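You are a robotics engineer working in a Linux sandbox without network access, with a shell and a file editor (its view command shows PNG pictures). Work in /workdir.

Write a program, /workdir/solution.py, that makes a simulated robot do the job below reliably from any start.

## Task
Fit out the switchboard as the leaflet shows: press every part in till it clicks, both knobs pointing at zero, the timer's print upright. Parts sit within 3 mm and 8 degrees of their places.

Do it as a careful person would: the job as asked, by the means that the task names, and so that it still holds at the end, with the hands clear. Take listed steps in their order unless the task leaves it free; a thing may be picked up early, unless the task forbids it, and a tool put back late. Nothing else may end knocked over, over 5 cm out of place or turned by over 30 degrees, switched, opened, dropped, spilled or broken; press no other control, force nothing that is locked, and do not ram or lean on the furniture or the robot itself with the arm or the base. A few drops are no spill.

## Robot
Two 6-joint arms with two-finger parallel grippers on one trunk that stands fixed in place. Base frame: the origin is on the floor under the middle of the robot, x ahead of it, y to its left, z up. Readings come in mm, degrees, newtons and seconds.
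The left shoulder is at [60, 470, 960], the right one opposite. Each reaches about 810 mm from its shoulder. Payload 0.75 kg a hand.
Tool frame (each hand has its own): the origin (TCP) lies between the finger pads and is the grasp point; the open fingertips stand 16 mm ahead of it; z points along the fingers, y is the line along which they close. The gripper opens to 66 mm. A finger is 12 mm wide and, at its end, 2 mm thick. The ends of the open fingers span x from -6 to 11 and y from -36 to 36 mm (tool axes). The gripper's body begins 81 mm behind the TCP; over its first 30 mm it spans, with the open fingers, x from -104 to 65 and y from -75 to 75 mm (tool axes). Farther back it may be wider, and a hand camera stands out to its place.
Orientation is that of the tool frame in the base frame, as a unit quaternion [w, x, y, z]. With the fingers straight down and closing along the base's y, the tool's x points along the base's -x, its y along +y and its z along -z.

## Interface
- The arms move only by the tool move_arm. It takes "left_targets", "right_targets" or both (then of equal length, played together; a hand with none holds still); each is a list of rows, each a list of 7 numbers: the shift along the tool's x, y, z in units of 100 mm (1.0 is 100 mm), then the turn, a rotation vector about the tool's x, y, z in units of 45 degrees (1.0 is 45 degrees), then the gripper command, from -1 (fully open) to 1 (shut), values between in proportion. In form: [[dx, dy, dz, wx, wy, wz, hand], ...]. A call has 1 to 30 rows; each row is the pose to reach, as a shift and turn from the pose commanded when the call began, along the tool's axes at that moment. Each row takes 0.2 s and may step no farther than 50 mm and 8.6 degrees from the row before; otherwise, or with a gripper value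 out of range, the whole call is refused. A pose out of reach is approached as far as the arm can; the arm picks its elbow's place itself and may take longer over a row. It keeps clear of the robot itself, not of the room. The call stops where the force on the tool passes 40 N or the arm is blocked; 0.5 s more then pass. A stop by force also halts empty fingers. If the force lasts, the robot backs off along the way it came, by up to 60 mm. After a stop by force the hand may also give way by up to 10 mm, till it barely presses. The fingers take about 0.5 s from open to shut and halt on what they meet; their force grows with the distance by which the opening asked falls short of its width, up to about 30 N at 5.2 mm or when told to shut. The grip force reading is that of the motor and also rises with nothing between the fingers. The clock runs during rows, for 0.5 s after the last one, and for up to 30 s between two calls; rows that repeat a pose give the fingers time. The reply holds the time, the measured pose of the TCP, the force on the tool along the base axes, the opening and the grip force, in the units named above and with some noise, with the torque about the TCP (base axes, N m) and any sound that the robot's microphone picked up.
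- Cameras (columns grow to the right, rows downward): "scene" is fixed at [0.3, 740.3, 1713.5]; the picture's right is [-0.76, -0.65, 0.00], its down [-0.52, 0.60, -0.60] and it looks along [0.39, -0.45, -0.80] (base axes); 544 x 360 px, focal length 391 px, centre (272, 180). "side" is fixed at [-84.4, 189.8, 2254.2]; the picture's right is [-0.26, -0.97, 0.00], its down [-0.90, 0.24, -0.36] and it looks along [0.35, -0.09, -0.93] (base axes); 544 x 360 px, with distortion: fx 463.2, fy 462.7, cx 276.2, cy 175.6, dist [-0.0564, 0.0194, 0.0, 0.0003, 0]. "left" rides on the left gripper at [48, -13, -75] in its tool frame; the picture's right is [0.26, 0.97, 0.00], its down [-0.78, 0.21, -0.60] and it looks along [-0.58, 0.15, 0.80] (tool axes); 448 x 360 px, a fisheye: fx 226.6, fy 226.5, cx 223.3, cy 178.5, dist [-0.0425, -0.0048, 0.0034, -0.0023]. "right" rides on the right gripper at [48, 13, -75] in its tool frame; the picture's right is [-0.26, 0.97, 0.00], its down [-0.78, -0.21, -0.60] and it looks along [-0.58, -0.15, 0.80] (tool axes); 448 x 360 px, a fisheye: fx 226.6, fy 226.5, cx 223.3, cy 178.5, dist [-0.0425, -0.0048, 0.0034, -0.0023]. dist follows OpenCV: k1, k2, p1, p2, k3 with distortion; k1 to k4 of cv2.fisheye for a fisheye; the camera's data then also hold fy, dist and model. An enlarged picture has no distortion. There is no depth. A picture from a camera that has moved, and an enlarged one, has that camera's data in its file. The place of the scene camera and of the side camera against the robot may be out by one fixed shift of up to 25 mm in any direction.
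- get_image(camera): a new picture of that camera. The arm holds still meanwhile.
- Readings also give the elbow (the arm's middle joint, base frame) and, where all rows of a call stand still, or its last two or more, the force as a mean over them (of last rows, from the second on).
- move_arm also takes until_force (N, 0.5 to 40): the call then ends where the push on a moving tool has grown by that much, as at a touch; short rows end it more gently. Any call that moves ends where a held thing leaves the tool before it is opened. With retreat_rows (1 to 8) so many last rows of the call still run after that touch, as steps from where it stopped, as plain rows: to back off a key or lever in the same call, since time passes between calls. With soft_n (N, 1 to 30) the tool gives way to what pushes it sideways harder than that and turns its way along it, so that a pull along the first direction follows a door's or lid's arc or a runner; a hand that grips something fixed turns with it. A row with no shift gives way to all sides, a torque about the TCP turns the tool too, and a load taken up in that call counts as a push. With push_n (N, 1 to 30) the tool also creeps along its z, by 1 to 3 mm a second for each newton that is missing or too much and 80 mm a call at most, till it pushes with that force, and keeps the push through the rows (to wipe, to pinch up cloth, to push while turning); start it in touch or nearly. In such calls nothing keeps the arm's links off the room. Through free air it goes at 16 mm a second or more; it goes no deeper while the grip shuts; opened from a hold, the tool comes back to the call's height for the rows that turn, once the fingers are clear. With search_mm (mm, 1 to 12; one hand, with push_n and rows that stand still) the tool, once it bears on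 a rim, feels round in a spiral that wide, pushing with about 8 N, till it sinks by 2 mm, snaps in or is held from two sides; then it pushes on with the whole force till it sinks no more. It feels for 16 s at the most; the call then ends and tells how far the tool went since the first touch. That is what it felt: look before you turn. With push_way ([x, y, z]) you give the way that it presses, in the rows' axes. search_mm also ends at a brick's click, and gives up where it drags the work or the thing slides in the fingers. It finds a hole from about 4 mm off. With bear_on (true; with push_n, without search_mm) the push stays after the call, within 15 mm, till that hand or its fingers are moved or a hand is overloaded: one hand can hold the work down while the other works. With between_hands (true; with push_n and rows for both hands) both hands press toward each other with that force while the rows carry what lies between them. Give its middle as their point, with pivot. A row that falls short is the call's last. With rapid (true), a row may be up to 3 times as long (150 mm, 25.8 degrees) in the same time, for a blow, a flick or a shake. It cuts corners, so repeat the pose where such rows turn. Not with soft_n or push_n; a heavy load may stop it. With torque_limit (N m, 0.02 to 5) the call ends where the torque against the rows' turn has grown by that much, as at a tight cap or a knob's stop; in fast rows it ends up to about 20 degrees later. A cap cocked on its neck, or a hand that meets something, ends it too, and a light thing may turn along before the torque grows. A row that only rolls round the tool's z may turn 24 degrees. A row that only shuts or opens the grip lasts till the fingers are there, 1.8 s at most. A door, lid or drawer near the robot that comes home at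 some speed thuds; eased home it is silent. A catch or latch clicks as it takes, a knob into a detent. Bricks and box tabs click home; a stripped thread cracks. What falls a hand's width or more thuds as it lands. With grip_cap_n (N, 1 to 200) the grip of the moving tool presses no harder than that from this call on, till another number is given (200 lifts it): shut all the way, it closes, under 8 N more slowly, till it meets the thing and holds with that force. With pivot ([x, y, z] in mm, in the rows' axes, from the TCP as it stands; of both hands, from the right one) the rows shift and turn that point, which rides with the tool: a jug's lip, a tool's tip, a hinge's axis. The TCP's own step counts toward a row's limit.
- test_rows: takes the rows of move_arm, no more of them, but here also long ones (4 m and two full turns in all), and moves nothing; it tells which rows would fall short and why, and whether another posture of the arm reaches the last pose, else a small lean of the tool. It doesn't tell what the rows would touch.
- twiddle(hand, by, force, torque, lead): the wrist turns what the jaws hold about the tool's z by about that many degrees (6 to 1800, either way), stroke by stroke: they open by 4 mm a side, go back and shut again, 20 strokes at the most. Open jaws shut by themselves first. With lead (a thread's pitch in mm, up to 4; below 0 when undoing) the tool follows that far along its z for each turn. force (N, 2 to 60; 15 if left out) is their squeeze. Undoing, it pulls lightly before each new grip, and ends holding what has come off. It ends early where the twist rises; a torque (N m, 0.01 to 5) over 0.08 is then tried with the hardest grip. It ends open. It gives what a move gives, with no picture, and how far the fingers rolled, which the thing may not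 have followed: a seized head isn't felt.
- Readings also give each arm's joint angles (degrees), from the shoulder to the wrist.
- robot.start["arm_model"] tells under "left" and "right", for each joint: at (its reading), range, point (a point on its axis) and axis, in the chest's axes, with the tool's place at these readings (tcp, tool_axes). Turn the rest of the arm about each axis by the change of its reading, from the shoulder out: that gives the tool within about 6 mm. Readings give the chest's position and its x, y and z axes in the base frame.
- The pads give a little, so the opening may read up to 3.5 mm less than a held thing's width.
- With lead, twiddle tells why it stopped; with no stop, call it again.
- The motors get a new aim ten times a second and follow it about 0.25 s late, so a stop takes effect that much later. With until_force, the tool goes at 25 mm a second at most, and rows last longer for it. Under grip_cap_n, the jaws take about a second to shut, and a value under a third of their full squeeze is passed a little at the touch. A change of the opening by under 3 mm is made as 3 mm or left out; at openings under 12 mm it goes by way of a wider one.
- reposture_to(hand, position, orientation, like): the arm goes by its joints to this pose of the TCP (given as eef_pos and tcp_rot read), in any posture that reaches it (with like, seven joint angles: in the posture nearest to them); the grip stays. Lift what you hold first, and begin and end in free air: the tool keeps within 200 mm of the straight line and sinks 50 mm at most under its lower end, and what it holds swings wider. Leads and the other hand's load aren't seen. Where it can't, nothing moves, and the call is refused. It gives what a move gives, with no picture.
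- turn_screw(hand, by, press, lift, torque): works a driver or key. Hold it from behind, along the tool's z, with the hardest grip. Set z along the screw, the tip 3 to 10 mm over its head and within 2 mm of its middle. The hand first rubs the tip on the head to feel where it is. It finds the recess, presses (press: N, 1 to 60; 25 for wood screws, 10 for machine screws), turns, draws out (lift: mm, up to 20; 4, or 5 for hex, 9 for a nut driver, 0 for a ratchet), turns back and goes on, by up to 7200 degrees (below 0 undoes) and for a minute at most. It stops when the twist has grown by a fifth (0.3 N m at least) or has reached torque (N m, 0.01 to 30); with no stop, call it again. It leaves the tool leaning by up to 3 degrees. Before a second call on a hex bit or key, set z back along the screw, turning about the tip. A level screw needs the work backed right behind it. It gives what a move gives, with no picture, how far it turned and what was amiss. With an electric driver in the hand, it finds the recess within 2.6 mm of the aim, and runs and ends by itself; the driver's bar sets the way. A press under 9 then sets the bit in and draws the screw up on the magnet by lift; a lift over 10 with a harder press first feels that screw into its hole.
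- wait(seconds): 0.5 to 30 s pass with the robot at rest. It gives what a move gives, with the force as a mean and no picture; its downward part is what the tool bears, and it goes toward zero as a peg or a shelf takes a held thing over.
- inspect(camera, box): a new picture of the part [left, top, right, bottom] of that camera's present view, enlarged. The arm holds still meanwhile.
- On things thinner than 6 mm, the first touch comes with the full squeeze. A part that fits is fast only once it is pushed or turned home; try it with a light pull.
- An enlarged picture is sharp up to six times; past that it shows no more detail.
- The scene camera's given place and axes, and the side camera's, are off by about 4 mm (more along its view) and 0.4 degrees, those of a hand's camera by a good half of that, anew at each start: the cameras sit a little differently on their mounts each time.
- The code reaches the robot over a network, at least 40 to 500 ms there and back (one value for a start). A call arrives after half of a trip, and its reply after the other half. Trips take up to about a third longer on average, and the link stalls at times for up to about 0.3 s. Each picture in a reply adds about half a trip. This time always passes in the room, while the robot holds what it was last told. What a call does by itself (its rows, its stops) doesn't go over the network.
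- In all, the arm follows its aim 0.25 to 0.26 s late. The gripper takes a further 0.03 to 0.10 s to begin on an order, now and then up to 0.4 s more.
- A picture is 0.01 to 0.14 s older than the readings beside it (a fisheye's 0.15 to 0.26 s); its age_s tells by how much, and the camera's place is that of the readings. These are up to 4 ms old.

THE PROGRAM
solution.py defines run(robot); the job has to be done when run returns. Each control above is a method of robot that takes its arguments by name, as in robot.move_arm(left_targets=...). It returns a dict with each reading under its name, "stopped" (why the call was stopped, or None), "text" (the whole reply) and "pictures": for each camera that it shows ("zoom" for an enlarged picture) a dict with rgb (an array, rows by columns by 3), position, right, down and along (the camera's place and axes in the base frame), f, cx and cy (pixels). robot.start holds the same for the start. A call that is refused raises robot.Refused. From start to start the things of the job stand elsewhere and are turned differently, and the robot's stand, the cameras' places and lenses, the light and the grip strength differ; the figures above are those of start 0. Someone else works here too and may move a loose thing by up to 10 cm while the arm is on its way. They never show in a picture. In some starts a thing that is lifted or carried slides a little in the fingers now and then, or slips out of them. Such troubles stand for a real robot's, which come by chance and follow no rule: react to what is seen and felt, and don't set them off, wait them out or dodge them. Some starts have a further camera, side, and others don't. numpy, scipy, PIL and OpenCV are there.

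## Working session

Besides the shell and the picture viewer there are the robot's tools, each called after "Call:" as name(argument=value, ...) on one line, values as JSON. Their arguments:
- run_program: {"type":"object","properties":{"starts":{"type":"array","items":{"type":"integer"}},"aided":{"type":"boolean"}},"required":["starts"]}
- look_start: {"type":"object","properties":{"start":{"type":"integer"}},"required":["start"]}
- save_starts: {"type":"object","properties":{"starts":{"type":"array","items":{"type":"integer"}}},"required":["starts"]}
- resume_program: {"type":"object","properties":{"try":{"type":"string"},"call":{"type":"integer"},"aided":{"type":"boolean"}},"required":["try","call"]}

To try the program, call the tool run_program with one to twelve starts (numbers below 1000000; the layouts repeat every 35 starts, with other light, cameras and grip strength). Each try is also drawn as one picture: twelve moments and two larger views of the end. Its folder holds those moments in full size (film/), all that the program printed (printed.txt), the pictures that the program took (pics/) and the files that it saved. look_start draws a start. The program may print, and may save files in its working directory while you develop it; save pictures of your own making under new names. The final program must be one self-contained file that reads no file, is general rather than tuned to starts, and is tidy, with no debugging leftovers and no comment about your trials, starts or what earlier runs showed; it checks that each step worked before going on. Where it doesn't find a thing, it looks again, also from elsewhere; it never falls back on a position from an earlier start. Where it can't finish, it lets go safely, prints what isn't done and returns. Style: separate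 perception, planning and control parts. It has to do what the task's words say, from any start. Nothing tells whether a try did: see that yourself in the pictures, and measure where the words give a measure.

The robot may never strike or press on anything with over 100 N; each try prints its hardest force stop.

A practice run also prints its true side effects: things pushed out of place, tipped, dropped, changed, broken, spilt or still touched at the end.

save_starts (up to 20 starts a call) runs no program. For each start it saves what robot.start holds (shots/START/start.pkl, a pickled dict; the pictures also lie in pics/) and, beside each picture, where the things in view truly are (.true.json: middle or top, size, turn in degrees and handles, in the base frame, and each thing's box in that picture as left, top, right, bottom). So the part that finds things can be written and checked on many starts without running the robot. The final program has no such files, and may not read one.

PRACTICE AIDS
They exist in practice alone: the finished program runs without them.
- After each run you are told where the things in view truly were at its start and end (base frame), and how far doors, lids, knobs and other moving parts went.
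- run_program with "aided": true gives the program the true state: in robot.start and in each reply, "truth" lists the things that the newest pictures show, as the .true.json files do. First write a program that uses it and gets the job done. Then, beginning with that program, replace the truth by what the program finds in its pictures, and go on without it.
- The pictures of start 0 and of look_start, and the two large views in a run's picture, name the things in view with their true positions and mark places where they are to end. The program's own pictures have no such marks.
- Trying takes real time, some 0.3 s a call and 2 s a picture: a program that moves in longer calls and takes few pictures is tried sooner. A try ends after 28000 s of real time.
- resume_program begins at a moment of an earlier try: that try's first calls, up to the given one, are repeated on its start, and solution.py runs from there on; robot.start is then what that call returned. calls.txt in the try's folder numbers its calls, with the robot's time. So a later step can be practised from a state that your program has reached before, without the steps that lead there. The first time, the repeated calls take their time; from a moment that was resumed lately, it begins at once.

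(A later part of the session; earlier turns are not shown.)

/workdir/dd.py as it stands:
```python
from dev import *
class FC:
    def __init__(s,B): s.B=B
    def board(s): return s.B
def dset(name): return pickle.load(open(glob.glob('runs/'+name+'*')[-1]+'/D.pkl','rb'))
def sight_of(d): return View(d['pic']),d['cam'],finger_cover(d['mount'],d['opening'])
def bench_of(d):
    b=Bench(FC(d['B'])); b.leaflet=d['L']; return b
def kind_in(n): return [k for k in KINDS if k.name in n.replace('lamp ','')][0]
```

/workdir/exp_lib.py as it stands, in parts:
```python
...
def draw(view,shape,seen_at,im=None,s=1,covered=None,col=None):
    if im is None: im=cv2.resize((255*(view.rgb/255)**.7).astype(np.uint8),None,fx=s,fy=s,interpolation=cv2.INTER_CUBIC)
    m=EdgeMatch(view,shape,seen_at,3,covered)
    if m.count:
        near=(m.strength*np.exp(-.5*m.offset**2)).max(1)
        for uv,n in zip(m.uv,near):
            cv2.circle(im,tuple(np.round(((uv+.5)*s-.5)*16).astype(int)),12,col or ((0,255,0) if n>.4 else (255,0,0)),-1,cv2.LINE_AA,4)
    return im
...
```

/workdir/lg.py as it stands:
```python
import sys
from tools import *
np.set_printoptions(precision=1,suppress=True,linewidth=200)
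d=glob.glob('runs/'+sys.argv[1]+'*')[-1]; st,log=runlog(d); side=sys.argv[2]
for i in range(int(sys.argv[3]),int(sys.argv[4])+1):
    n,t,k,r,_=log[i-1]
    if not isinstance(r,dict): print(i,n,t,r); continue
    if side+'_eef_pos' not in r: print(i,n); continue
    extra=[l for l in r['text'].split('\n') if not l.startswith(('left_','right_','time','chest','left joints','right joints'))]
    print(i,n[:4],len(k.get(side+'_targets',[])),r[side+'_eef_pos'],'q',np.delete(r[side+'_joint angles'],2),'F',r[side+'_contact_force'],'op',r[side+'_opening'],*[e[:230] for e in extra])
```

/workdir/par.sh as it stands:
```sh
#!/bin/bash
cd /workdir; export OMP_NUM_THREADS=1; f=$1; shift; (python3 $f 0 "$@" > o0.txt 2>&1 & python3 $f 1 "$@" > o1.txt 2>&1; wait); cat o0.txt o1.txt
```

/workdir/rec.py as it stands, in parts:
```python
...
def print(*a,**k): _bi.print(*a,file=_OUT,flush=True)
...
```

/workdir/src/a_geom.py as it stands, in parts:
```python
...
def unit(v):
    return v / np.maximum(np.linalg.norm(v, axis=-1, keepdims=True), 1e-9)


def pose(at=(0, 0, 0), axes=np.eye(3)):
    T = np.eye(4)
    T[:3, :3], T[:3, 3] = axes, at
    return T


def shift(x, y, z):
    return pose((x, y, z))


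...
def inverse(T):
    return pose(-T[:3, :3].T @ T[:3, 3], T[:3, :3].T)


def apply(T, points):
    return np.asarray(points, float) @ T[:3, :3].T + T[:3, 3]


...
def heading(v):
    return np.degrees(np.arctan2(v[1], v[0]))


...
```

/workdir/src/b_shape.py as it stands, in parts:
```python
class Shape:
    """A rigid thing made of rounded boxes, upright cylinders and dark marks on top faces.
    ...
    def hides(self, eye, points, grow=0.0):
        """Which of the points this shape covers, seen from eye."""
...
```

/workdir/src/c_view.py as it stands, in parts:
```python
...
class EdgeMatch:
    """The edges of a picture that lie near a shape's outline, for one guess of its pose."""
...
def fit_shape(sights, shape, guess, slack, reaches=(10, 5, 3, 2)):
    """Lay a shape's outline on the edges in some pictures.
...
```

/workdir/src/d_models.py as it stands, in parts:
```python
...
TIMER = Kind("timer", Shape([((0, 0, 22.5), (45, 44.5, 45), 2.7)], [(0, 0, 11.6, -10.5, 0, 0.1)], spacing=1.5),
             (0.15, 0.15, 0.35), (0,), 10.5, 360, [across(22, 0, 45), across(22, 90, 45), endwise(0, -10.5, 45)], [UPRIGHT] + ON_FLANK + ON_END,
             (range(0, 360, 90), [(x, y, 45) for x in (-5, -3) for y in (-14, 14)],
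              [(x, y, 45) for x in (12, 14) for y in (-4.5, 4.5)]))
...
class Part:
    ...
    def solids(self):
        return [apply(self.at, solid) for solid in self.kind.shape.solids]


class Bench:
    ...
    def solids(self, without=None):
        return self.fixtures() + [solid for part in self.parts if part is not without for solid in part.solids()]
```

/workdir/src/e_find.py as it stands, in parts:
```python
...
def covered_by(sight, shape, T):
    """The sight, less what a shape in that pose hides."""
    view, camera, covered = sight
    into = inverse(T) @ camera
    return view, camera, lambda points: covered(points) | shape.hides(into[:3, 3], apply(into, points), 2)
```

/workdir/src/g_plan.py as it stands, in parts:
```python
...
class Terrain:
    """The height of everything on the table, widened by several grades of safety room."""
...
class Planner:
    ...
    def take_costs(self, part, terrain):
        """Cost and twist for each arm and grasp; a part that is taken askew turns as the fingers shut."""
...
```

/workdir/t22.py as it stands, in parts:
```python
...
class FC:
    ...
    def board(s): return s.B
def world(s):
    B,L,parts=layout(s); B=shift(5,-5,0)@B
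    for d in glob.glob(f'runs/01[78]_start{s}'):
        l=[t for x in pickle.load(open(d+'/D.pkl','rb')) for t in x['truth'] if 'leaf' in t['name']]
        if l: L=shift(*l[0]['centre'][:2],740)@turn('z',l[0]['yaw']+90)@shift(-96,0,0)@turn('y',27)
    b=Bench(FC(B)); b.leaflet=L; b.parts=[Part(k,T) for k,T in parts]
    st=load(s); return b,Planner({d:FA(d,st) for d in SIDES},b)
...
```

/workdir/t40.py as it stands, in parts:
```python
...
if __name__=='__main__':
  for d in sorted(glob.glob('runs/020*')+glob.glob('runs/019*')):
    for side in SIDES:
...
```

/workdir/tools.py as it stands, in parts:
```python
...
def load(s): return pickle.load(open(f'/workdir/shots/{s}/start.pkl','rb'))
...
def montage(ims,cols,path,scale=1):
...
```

```bash
cd /workdir && cat t26.py t12.py; time ./par.sh t22.py
```

```text
from t22 import *
cases=[(1,'knob',(185,-158)),(7,'yellow',(143,167)),(8,'yellow',(144,-25)),(13,'red',(153,71)),(15,'porc',(140,207)),(18,'porc',(150,152)),(19,'knob',(158,-126)),(20,'relay',(147,62)),(21,'green',(155,12)),(26,'relay',(172,-86)),(27,'relay',(163,-127)),(32,'relay',(132,-80))]
for s,n,rel in cases[int(sys.argv[1])::2]:
    b,P=world(s); p=min([p for p in b.parts if n in p.kind.name],key=lambda p:np.linalg.norm(apply(inverse(b.board),p.middle)[:2]-rel))
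    C=apply(p.at,p.kind.shape.corners); top=C[:,2].max(); out=[]
    for mode in('pinch','top','side'):
        best=(-99,)
        for side in SIDES:
            a=P.arms[side]; g=np.sign(a.linkage.shoulder[1])
            par=np.array(list(itertools.product(range(-110,111,10),range(10,71,5),(0,180) if mode=='pinch' else range(0,360,30))))
            R=turn('z',par[:,0])@turn('y',-par[:,1])@DOWN@turn('z',par[:,2])
            tip=p.middle.copy(); tip[2]={'pinch':top-8,'top':top,'side':740+9}[mode]
            if mode=='side': tip[1]-=g*(np.ptp(C[:,1])/2+8)
            tl=pose(tip)@R@shift(-2.5,0,-16); ok=np.isfinite(posture_cost(a.linkage,a.joints_for(tl),slack=1))
            for T,pp in zip(tl[ok],par[ok]):
                w=np.ptp(C@T[:3,1])+8 if mode=='pinch' else 0
                if w>66: continue
                X=apply(T,gripper_points(round(w),round(w))[0]); d=min(BOARD.distance(apply(inverse(b.board),X)).min(),X[:,2].min()-740+3)
                if d>best[0]: best=(round(float(d),1),side[0],*pp.tolist())
        out.append(f'{mode} {best}')
    print(s,n,rel,*out,flush=True)
from dev import *
import time
Bs=pickle.load(open('boards.pkl','rb'))
class FA:
    def __init__(s,side,st): s.linkage=Linkage(st['arm_model'][side],np.array([0,0,st['chest position'][2]]))
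    def joints_for(s,t): return s.linkage.solve(t)
def kind_of(n): return [k for k in KINDS if k.name in n.replace('lamp ','')][0]
def true_pose(t):
    k=kind_of(t['name'])
    if t['tilt']>45: A=turn('z',t['yaw']+(90 if k is TIMER else 270))@turn('x',-90)
    else: A=turn('z',t['yaw']+90)
    return k,resting(k,*t['centre'][:2],A)
def leaflet_things(T):
    return [(Shape([((0,0,z+12.5),(2,420,25),.1) for z in range(0,297,25)]),T)]
def layout(s):
    t=truth(s); c=[Bs[k] for k in Bs if k[0]==s]
    good=[Bs[k] for k in Bs if k[0]==s and k[1] in('side','scene') and Bs[k][1]>.45]
    b=max(good or c,key=lambda x:x[1])[0]; B=shift(*np.round((b[:2,3]-[5,-3])/50)*50,780)
    l=[x for x in t if 'leaf' in x['name']]
    L=(shift(*l[0]['centre'][:2],740)@turn('z',l[0]['yaw']+90) if l else shift(B[0,3]+290,B[1,3],740))@shift(-96,0,0)@turn('y',27)
    return B,L,[true_pose(x) for x in t if 'leaf' not in x['name']]
if __name__=='__main__':
  for s in range(35):
    st=load(s); P=Planner({d:FA(d,st) for d in SIDES}); B,L,parts=layout(s); out=[]; done=[]; t0=time.time()
    for kind,seat in SEATS:
        p=[p for p in parts if p[0] is kind][0]; parts=[x for x in parts if x is not p]
        terr=Terrain([apply(T,x) for sh,T in [(BOARD,B)]+[(k.shape,T) for k,T in parts+done] for x in sh.solids]+leaflet_solids(L))
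        picks=P.options(kind,[p[1]],terr,True)
        goals=[B@seat@turn('z',a) for a in range(0,360,kind.period or 15)]
        puts=P.options(kind,goals,terr,False)
        best={}
        for c,side,g,_ in puts: best.setdefault((side,g),c)
        d=[(c+best[side,g],side) for c,side,g,_ in picks if (side,g) in best]
        out.append('%4.1f%s'%(min(d)[0],min(d)[1][0]) if d else '%2s>%-2s'%(''.join(sorted({x[1][0] for x in picks})),''.join(sorted({x[1][0] for x in puts}))))
        done.append((kind,B@seat))
    print('%2d'%s,np.round(B[:2,3]),*out,'%.1fs'%(time.time()-t0),flush=True)
{'porcelain fuse': 580, 'small fuse': 564, 'relay': 768, 'timer': 192, 'red lens': 728, 'yellow lens': 728, 'green lens': 728, 'knob': 728}
 0  3.4l0   6.7l1   6.4l1   5.0r0   8.9r1z  1.9r0   0.3l0   0.5l0   2.5l0   0.4r0   0.4r0  11s
 2  3.1l0   8.4l1z 10.9l1t  5.0r1   5.0r1   1.9r0   0.1l0   0.1l0   0.1l0   0.6r0   0.9r0  20s
 4  2.5l0   5.8l1   8.2l0t  4.1r0   4.9r1   2.1r0   0.2l0   0.4l0   0.1l0   0.6r0   1.2r0  10s
 6  2.5l0   3.3l0   5.1l0   4.8r1   5.1r1   3.1r0   0.1l0  NOPICK   0.5l0   0.2r0   0.2r0  9s
 8  3.3l0   6.6l1   5.8l1   5.0r1   5.6r1   2.1r0   0.9l0  NOPICK   0.4l0   0.2r0   0.1r0  10s
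10  3.6l0   8.7l1  11.1l1z  2.5r0   5.8r1   2.2r0   0.5l0   0.8l0   0.3r0   0.4r0   0.5r0  11s
12  4.0l0   5.8l1   7.6l1   2.5r0   5.3r1   2.7r0   0.1l0   0.8l0   0.2l0   0.2r0   1.5r0  11s
14  9.5l1  13.1r2  16.2l2z  3.8r0   5.1r1   4.7r1   0.7l0   1.1l0   0.8r0   0.7r0   2.0r0  15s
16  2.4l0   3.2l0   5.7l1   4.9r1   7.2r1   2.0r0   0.1l0   0.2l0   2.3l0   0.7r0   3.9r1  13s
18  5.5l1  NOPICK   9.0l1   2.8r0   2.1r0   2.0r0   0.2l0   0.3l0   0.3l0   0.7r0   5.8r1  5s
20  5.5l1   6.4l1   9.7l1t  5.9r1  NOPICK   2.9r0   0.2l0   0.2l0   0.7l0   0.3r0   0.3r0  9s
22  2.4l0   8.3r1z  6.8l1   1.9r0   4.8r1   1.9r0   0.2l0   0.2l0   0.4l0   0.3r0   1.6r0  12s
24  3.6l0   5.9l1   5.9l0   2.6r0   3.2r0   2.5r0   0.1l0   0.2l0   0.2l0   0.6r0   0.6r0  7s
26  2.3l0   3.5l0   7.2l1   5.0r1  NOPICK   2.0r0   0.1l0   1.5l0   0.2l0   0.6r0   2.9r0  8s
28  2.6l0   3.5l0   9.1l1t  5.3r1   7.0r1   2.9r0   1.5l0   0.1l0   0.3l0   2.7r0   3.8r1  20s
30  2.7l0   6.2r1   5.8l1   1.8r0   4.8r1   3.0r0   0.3l0   0.4l0   0.7l0   0.4r0   4.8r1  12s
32  2.6l0   4.5l0   4.9l1   2.4r0  NOPICK   4.5r0   0.9l0   0.1l0   0.1l0   1.0r0   0.7r0  4s
34  2.6l0  11.1l1  12.0l1t  2.4r0   5.0r1   4.9r1   0.1l0   0.2l0   0.4l0   0.5r0   0.7r0  20s
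{'porcelain fuse': 580, 'small fuse': 564, 'relay': 768, 'timer': 192, 'red lens': 728, 'yellow lens': 728, 'green lens': 728, 'knob': 728}
 1  5.4l1   8.2l1z  6.8l1   5.0r1   4.9r1   2.6r0   0.1l0   0.1l0  NOPICK   2.7r0  NOPICK  15s
 3  2.7l0   8.9l1z  5.8l1   1.8r0   3.8r0   2.2r0   0.3l0   0.2l0   0.5l0   0.2r0   0.2r0  6s
 5  5.5l1   8.2l1z  8.5l1   4.8r0   6.0r1   1.8r0   0.7l0   1.5l0   0.4l0   0.8r0   0.8r0  11s
 7  2.9l0   3.7r0   5.7l1   5.0r1   5.5r1   1.8r0   1.1l0  NOPICK   1.6l0   0.1r0   0.1r0  10s
 9  3.1l0   6.1l1   8.5l1   5.0r0t  5.0r1   4.8r1   1.5l0   0.2l0   0.4l0   0.8r0   3.6r1  9s
11  2.8l0   4.1l0   5.3l0   2.1r0   4.8r1   2.7r0   0.4l0   0.2l0   1.1l0   0.2r0   1.8r0  7s
13  2.8l0   6.4l1   2.5r0   4.8r1   5.0r1   3.8r0  NOPICK   0.7l0   1.8l0   0.4r0   1.4r0  12s
15  7.6l1  NOPICK   6.2l1   4.4r0   6.8r1t  2.6r0   0.8l0   0.3r0   0.8r0   0.3r0   0.8r0  8s
17  2.8l0   6.0l1   5.8l1   7.5r1   8.5r1t  4.9r1   0.2l0   0.3l0   0.4l0   0.2r0   0.1r0  11s
19  2.4l0   5.9l1   4.4l0   2.8r0   5.2r1   2.0r0   0.1l0   0.1l0   0.1l0   0.6r0  NOPICK  8s
21  5.5l1   6.3l1   7.1l1   5.0r1   4.9r1   2.0r0   0.1l0   0.1l0  NOPICK   0.9r0   0.5r0  14s
23  2.4l0   6.0l1   7.4l1   6.5r1   6.2r1   2.2r0   0.1l0   0.3l0   3.1l0   1.7r0   5.1r1  20s
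25  2.3l0   8.6l1z  7.4l1   2.3r0   5.1l1   2.0r0   0.3l0   0.1l0   0.9l0   0.6r0   0.7r0  13s
27  2.9l0   4.8l0   9.9l1   2.4r0  NOPICK   2.2r0   0.1l0   0.2l0   0.4l0   0.7r0   0.9r0  3s
29  2.6l0   4.0l0   5.8l1   3.5r0   4.8r1   2.1r0   0.2l0   0.8l0   0.4l0   0.2r0   4.7r1  8s
31  2.5l0   4.1l0   5.0l0   1.8r0   4.8r1   2.6r0   0.2l0   0.2l0   0.4l0   2.1r0   4.7r1  8s
33  2.7l0   9.0l1z  6.0l1   3.2r0t  8.8r1z  3.0r0   0.5l0   0.7l0   1.8r0   0.4r0  NOPICK  9s
real	3m32.874s
user	6m17.591s
sys	0m6.096s
```

```bash
cd /workdir && grep -n "TROUBLE" -B8 -A8 runs/020_start44/out.txt | cut -c1-150 | sed -n 1,60p; python3 lg.py 020_start44 left 133 140
```

```text
39-    push 10 [-0.3  0.6  5.6] [-5.2  3.4 15.7]
40-      heard snap
41-    push 15 [-0.2  1.   1.3] [ 7.9 -2.1 15.8]
42-    board 0.68 [-0.3 -0.4  0.2 -0.1 -0.  -0.2]
43-[19 c129]    seat 0.47 [ 0.2 -0.3  0.8  1.3 -0.1 -0.7]
44-== porcelain fuse left stops 1 twist 0 cost 6.3 width 58 z [-0.  1. -0.] t=261
45-[20 c131]    see 0.75 [-0.4  0.5 -0.8] 0.1 err [ 4.4 -4.9 -0.7] tilt 89/90
46-    at pick [-0.4 -0.  -1. ]
47:  TROUBLE stopped stopped in row 5 (left hand): the held thing left the tool; the commanded pose is now the measured one
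48-[21 c140]  study porcelain fuse left [490.8 215.2 752.3] 0.84 err [ 3.9 -4.8 -0.5] tilt 89/90 None
49-== porcelain fuse left stops 1 twist 0 cost 6.3 width 58 z [-0.  1. -0.] t=281
50-[22 c142]    see 0.83 [ 0.2  0.  -0.5] 0.2 err [ 4.  -4.8 -0.3] tilt 89/90
51-    at pick [ 5.6 -2.8  6.6]
52-[23 c151]    held 57.2 0.84 [-0.1 -0.2  0.1  0.3  0.1  0.5]
53-    off plan 9.0 1.0
54-[24 c153]    held 57.2 0.80 [ 0.   2.1 -0.5 -1.2 -0.4 -0.2]
55-    off plan 10.8 1.9
--
134-    at pick [-0.6 -1.1  0.6]
135-[47 c308]    held 27.8 0.83 [-0.4 -0.3  0.3 -0.3  0.   0.4]
136-[48 c310]    held 27.8 0.82 [-0.4 -0.1  0.  -0.1 -0.2  0.1]
137-    put [ 1.7 -0.5 -0.2] [-2.2 -0.6 14.1]
138-== relay right stops 0 twist 0 cost 1.8 width 29 z [-0.   0.7 -0.7] t=583
139-[49 c318]    see 0.81 [-0.1 -0.5 -0.4] 1.1 err [ 0.8 -4.8  0.1] tilt 90/91
140-    at pick [-0.2  0.7  1.1]
141-[50 c324]    held 27.8 0.34 [ 0.1  2.2 -0.3  2.   0.2 -0.6]
142:  TROUBLE the part isn't held as it should be
143-    put [1.4 0.3 0. ] [-8.1 -3.7 12.6]
144-[51 c334]  study relay right [ 372.  -334.6  762. ] 0.83 err [-1.2 -5.1 -0.7] tilt 0/0 None
145-== relay right stops 0 twist 0 cost 0.8 width 22 z [-0.3  0.  -1. ] t=618
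146-[52 c336]    see 0.89 [-0.1 -0.3 -1. ] 0.4 err [-1.3 -5.3 -1. ] tilt 0/0
147-    at pick [-0.2 -0.2  1. ]
148-[53 c346]    held 20.8 0.96 [0.4 0.4 0.5 0.3 0.1 0.3]
149-[54 c348]    held 20.8 0.82 [-0.8 -0.5  0.2 -0.5 -0.2  0.5]
150-[55 c350]    held 20.8 0.81 [-0.9 -0.2 -0.4  0.   0.4 -0.5]
133 move 2 [488.7, 220.2, 779.8] q [ 30.2  42.7  79.7   0.1  59.  -32.7] F [-4.4, 4.2, 2.6] op 66.0
134 move 6 [486.0, 219.0, 759.7] q [ 30.5  45.2  79.4   0.1  57.6 -32.4] F [-9.9, 6.5, 2.6] op 66.0
135 move 2 [488.4, 219.0, 759.6] q [ 30.3  45.2  79.3   0.1  57.1 -32.4] F [3.6, -3.3, -3.7] op 66.0
136 move 2 [490.3, 219.2, 759.9] q [ 30.3  45.1  79.3  -0.1  56.7 -32.3] F [3.0, -1.4, 0.8] op 57.2
137 move 5 [488.7, 219.3, 805.7] q [ 30.3  40.   79.    0.   62.2 -32.7] F [0.7, -0.5, 0.1] op 0.0 stopped in row 5 (left hand): the held thing left the tool; the commanded pose is now the measured one
138 move 6 [490.4, 218.6, 840.3] q [ 30.3  36.5  78.3  -0.1  65.3 -32.6] F [-1.6, 2.1, -5.4] op 0.0
139 move 3 [474.1, 221.3, 851.8] q [ 33.3  28.5  90.7  -7.   53.8 -25. ] F [10.2, -6.7, -1.8] op 65.6
140 inspect
```

```bash
cd /workdir && cat > t41.py <<'E'
from t22 import *
# all parts that lie behind the board or far away, per layout
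for s in range(35):
    b,P=world(s); out=[]
    for p in b.parts:
        r=apply(inverse(b.board),p.middle)
        T=Terrain(b.solids(p))
        if r[0]>100:
            c=P.take_costs(p,T)[0].min()
            if not c<4: out.append('%s(%d,%d) yaw %d %.1f'%(p.kind.name,r[0],r[1],heading(p.at[:2,2] if abs(p.at[2,2])<.5 else p.at[:2,0]),c))
    if out: print(s,b.board[:2,3],'leaf',apply(inverse(b.board),b.leaflet[:3,3])[:2].round(),round(heading(b.leaflet[:2,1])-90),*out,flush=True)
E
python3 t41.py; ./par.sh t26.py
```

```text
1 [455.  45.] leaf [189.   5.] 0 knob(185,-158) yaw 55 inf
6 [455. -55.] leaf [189.   5.] 0 yellow lens(248,188) yaw -104 inf
7 [ 455. -155.] leaf [216. 108.] -3 yellow lens(143,167) yaw -1 inf
8 [455. -55.] leaf [189.   5.] 0 yellow lens(144,-25) yaw 112 inf
13 [ 455. -155.] leaf [203. -39.] 0 red lens(153,71) yaw 174 inf
15 [ 505. -155.] leaf [189.   5.] 0 porcelain fuse(140,207) yaw -1 inf
18 [505.  -5.] leaf [189.   5.] 0 porcelain fuse(150,152) yaw 61 inf
19 [455.  45.] leaf [220. -79.] -1 knob(158,-126) yaw -153 inf
20 [455. -55.] leaf [189.   5.] 0 relay(147,62) yaw 134 inf
21 [455.  45.] leaf [189.   5.] 0 green lens(155,12) yaw 12 inf
26 [455.  45.] leaf [224. -89.] 1 relay(172,-86) yaw -99 inf
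27 [505.  -5.] leaf [189.   5.] 0 relay(163,-127) yaw -10 inf
32 [405.  95.] leaf [218.  21.] -1 relay(132,-80) yaw -110 inf
33 [ 455. -155.] leaf [189.   5.] 0 knob(289,-198) yaw -172 inf
1 knob (185, -158) pinch (12.4, 'r', 20, 25, 0) top (21.9, 'r', 20, 25, 90) side (11.2, 'r', 50, 30, 270)
8 yellow (144, -25) pinch (5.0, 'r', 0, 25, 180) top (16.8, 'r', 70, 25, 60) side (10.1, 'r', 70, 30, 240)
15 porc (140, 207) pinch (15.5, 'l', -60, 45, 180) top (26.0, 'l', -20, 40, 270) side (-0.6, 'l', -30, 55, 0)
19 knob (158, -126) pinch (10.0, 'r', 0, 30, 180) top (20.9, 'r', 60, 25, 240) side (10.5, 'r', 70, 35, 270)
21 green (155, 12) pinch (2.6, 'l', -10, 30, 180) top (19.2, 'l', -40, 25, 150) side (5.7, 'l', -40, 30, 150)
27 relay (163, -127) pinch (10.1, 'r', 10, 30, 180) top (23.5, 'r', 40, 30, 30) side (6.5, 'r', 60, 45, 210)
7 yellow (143, 167) pinch (2.2, 'l', -70, 50, 0) top (18.1, 'l', -70, 45, 270) side (1.3, 'l', -60, 45, 90)
13 red (153, 71) pinch (5.8, 'r', 0, 30, 180) top (20.6, 'r', 70, 25, 240) side (10.1, 'r', 60, 30, 240)
18 porc (150, 152) pinch (7.1, 'l', 0, 30, 180) top (21.2, 'l', -70, 35, 300) side (6.0, 'l', -40, 30, 150)
20 relay (147, 62) pinch (-4.4, 'l', -30, 35, 180) top (9.5, 'l', -50, 35, 150) side (-15.6, 'l', -50, 50, 90)
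26 relay (172, -86) pinch (3.4, 'r', 30, 35, 0) top (22.1, 'r', 50, 35, 240) side (-8.9, 'r', 40, 45, 150)
32 relay (132, -80) pinch (-1.7, 'l', 0, 30, 180) top (9.2, 'l', -90, 30, 90) side (0.5, 'l', -80, 35, 30)
```

```bash
cd /workdir && cat > t42.py <<'E'
from dd import *
items=[]
for d in sorted(glob.glob('runs/01[789]*')+glob.glob('runs/020*')):
    if not os.path.exists(d+'/D.pkl'): continue
    D=pickle.load(open(d+'/D.pkl','rb'))
    for x in D:
        ts=[t for t in x['truth'] if 'timer' in t['name']]
        if not ts or not x['T']: continue
        m=apply(x['T'][0],TIMER.middle)
        if np.linalg.norm(m-ts[0]['centre'])<22: x['run']=d; x['t']=ts[0]; items.append(x)
pickle.dump(items,open('timers.pkl','wb'))
print(len(items),[x['name'][:5] for x in items])
ims=[]
for x in items:
    im=(255*(np.asarray(x['pic']['rgb'])/255)**.7).astype(np.uint8); im=cv2.resize(im,(300,300))
    cv2.putText(im,'%d %s %s'%(len(ims),x['run'][-2:],x['name']),(4,14),0,.45,(255,255,0),1); ims.append(im)
montage(ims[:24],6,'v/a.png'); montage(ims[24:54],6,'v/b.png')
E
python3 t42.py
```

```text
Traceback (most recent call last):
  File "/workdir/t42.py", line 8, in <module>
    if not ts or not x['T']: continue
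                     ~^^^^^
KeyError: 'T'
```

View /workdir/v/b.png

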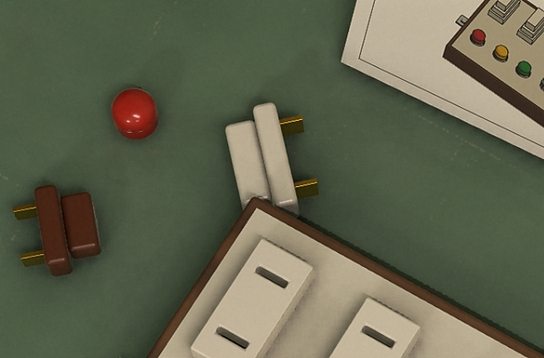

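```bash
cd /workdir && python3 - <<'E'
import pickle,glob
for d in ('runs/017_start0','runs/018_start2'):
    D=pickle.load(open(d+'/D.pkl','rb')); print(d,len(D),D[0].keys(),[x.get('name') for x in D][:30])
E
sed -i "s/if not ts or not x\['T'\]: continue/if not ts or not x.get('T'): continue/" t42.py; python3 t42.py
```

```text
runs/017_start0 21 dict_keys(['tag', 'side', 'pic', 'cam', 'mount', 'q', 'opening', 'truth', 'B']) [None, None, None, None, None, None, None, None, None, None, None, None, None, None, None, None, None, None, None, None, None]
runs/018_start2 21 dict_keys(['tag', 'side', 'pic', 'cam', 'mount', 'q', 'opening', 'truth', 'B']) [None, None, None, None, None, None, None, None, None, None, None, None, None, None, None, None, None, None, None, None, None]
54 ['study', 'pick ', 'held ', 'held ', 'held ', 'seat ', 'study', 'study', 'study', 'study', 'study', 'pick ', 'held ', 'held ', 'held ', 'seat ', 'study', 'pick ', 'held ', 'held ', 'held ', 'seat ', 'study', 'study', 'pick ', 'held ', 'held ', 'held ', 'seat ', 'study', 'study', 'study', 'study', 'pick ', 'held ', 'held ', 'pick ', 'held ', 'held ', 'held ', 'seat ', 'study', 'study', 'study', 'study', 'study', 'study', 'study', 'study', 'pick ', 'held ', 'held ', 'held ', 'seat ']
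```

View /workdir/v/a.png

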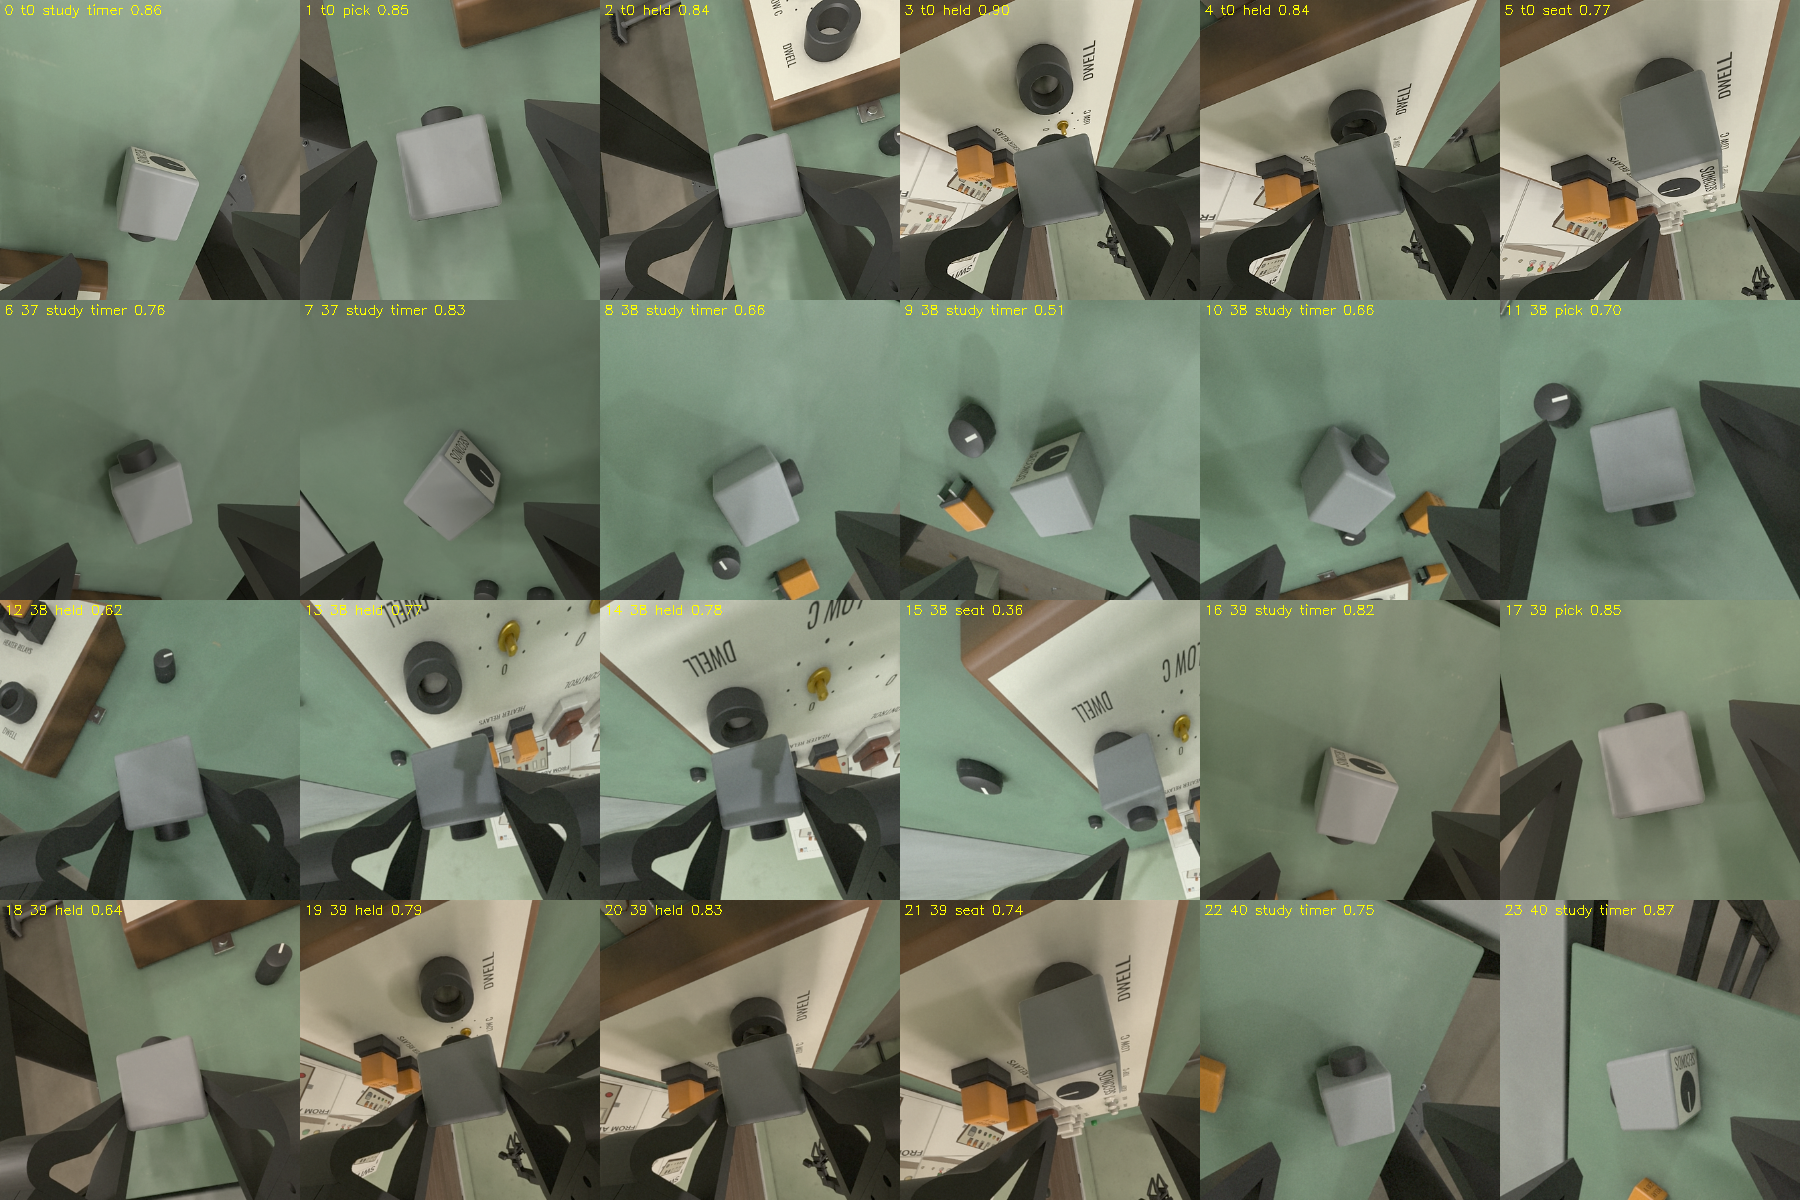

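```bash
cd /workdir && cat > t43.py <<'E'
from dd import *
items=pickle.load(open('timers.pkl','rb'))
SH=Shape([((0, 0, 22.5), (45, 44.5, 45), 2.7)], [(0, 0, 11.6, -10.5, 0, 0.1)], [((0,0,45.2),(40,40),-1)],[((4.2,0,45.2),12.7,1)],spacing=1.5)
DET=Shape([],[(0, 0, 11.6, -10.5, 0, 0.1)], [],[((4.2,0,45.2),12.7,1)],spacing=1.)
CUBE=Shape([((0, 0, 22.5), (45, 44.5, 45), 2.7)])
TW=[shift(0,0,22.5)@pose(axes=R)@shift(0,0,-22.5) for R in Rotation.create_group('O').as_matrix()]
def evidence(sight,T,sig=2):
    view,cam,cov=covered_by(sight,CUBE,T) if 0 else sight
    into=inverse(T)@cam
    m=EdgeMatch(view,DET,inverse(cam)@T,5,lambda p: cov(p)|CUBE.hides(into[:3,3],apply(into,p),-.3))
    if not m.count: return 0
    near=(m.strength**2*np.exp(-.5*(m.offset/sig)**2)).max(1)
    return ((near-.4)*np.where(m.kind==1,.3,1)).sum()
ims=[]
for i,x in enumerate(items):
    if x['name'][:4] not in('stud','pick'): continue
    s=sight_of(x); T=x['T'][0]
    T=fit_shape([s],CUBE,T,(2,2,2,2,2,2),(8,4,3))[0]
    sc=np.array([evidence(s,T@t) for t in TW]); o=np.argsort(-sc); B=T@TW[o[0]]
    other=[j for j in o if (T@TW[j])[:3,2]@B[:3,2]<.5][0]
    print(i,x['run'][-2:],x['name'],sc[o[:4]],'other axis %.1f'%sc[other],'axis',round(heading(B[:2,2])),'%.1f'%B[2,2],'true',x['t']['yaw'],x['t']['tilt'],'x',B[2,:3].round(1),'facing %.2f'%unit(apply(inverse(B),s[1][:3,3])-(0,0,45))[2])
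    im=cv2.resize(draw(s[0],SH,inverse(s[1])@B,covered=s[2]),(380,380),interpolation=cv2.INTER_AREA); cv2.putText(im,str(i),(4,14),0,.5,(255,255,0),1); ims.append(im)
montage(ims[:30],6,'v/a.png',.85)
E
python3 t43.py
```

```text
0 t0 study timer 0.86 [13.3 13.3 13.1 13.1] other axis -12.3 axis -91 0.0 true 88.0 90 x [ 1. -0.  0.] facing 0.21
1 t0 pick 0.85 [17.04 17.04 16.16 16.16] other axis -15.1 axis -91 0.0 true 88.0 90 x [1. 0. 0.] facing -0.04
6 37 study timer 0.76 [15.59 15.59 15.17 15.17] other axis -13.5 axis 125 -0.0 true -55.0 90 x [ 0. -1. -0.] facing -0.52
7 37 study timer 0.83 [27.08 -0.6  -1.34 -4.21] other axis -13.5 axis 125 0.0 true -55.0 90 x [-0. -1.  0.] facing 0.43
8 38 study timer 0.66 [18.96 18.96 18.95 18.95] other axis -16.9 axis 40 0.0 true -140.0 90 x [0. 1. 0.] facing -0.14
9 38 study timer 0.51 [32.4  -2.77 -4.97 -6.3 ] other axis -15.8 axis 40 0.0 true -140.0 90 x [-0. -1.  0.] facing 0.38
10 38 study timer 0.66 [27.72 27.72 27.7  27.7 ] other axis -10.5 axis 40 0.0 true -140.0 90 x [0. 1. 0.] facing -0.53
11 38 pick 0.70 [12.89 12.89 12.82 12.82] other axis -14.5 axis 41 -0.0 true -140.0 90 x [-1.  0. -0.] facing -0.27
16 39 study timer 0.82 [10.73 10.53 10.53  7.93] other axis -12.5 axis -92 0.0 true 87.0 90 x [-1.  0.  0.] facing 0.23
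17 39 pick 0.85 [15.89 15.89 15.32 15.32] other axis -11.5 axis -92 0.0 true 87.0 90 x [ 1. -0.  0.] facing -0.03
22 40 study timer 0.75 [17.42 17.42 17.38 17.38] other axis -14.9 axis 117 0.0 true -63.0 90 x [ 0. -1.  0.] facing -0.53
23 40 study timer 0.87 [21.31  0.77  0.41 -2.13] other axis -7.7 axis 117 0.0 true -63.0 90 x [-0. -1.  0.] facing 0.43
24 40 pick 0.80 [15.67 15.67 15.6  15.6 ] other axis -6.5 axis 118 0.0 true -63.0 90 x [ 0. -1.  0.] facing 0.01
29 41 study timer 0.75 [14.14 14.14 14.07 14.07] other axis -6.5 axis -126 0.0 true 53.0 90 x [-1. -0.  0.] facing -0.00
30 41 study timer 0.77 [24.22 -1.69 -4.97 -5.02] other axis -16.3 axis -126 0.0 true 53.0 90 x [ 0. -1.  0.] facing 0.40
31 44 study timer 0.82 [13.47 13.47 12.91 12.91] other axis -10.1 axis -162 -0.0 true 18.0 90 x [-1. -0. -0.] facing -0.18
32 44 study timer 0.88 [36.03  0.32  0.2  -0.47] other axis -12.5 axis -162 0.0 true 18.0 90 x [ 0. -1.  0.] facing 0.42
33 44 pick 0.91 [7.9  7.9  7.73 7.73] other axis -14.0 axis -162 0.0 true 18.0 90 x [1. 0. 0.] facing 0.18
36 44 pick 0.77 [ 31.1  -11.83 -13.56 -13.69] other axis -13.7 axis -70 -0.0 true 110.0 90 x [-0. -1. -0.] facing 0.66
41 45 study timer 0.72 [12.75 12.75 12.47 12.47] other axis -14.3 axis 62 0.0 true -119.0 90 x [-1. -0.  0.] facing 0.14
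42 45 study timer 0.65 [31.52 -6.11 -6.35 -6.38] other axis -14.0 axis 61 0.0 true -119.0 90 x [-0. -1.  0.] facing 0.42
43 45 study timer 0.75 [25.54 25.54 25.4  25.4 ] other axis -12.3 axis 62 -0.0 true -119.0 90 x [ 1.  0. -0.] facing -0.61
44 49 study timer 0.80 [18.94 18.94 18.93 18.93] other axis -11.1 axis 10 0.0 true -170.0 90 x [ 1. -0.  0.] facing -0.07
45 49 study timer 0.60 [20.44  2.39 -1.29 -1.52] other axis -17.0 axis 11 0.0 true -170.0 90 x [-0. -1.  0.] facing 0.40
46 49 study timer 0.53 [-6.49 -6.49 -6.91 -6.91] other axis -19.5 axis 19 -0.0 true -162.0 90 x [-1. -0. -0.] facing -0.05
47 49 study timer 0.81 [20.46 20.46 20.44 20.44] other axis -10.5 axis 18 0.0 true -162.0 90 x [-0. -1.  0.] facing -0.18
48 49 study timer 0.53 [30.71 -1.37 -3.17 -4.  ] other axis -15.5 axis 18 0.0 true -162.0 90 x [-0. -1.  0.] facing 0.43
49 49 pick 0.60 [ 21.75 -10.99 -12.16 -13.78] other axis -15.0 axis 18 0.0 true -162.0 90 x [ 0. -1.  0.] facing 0.53
```

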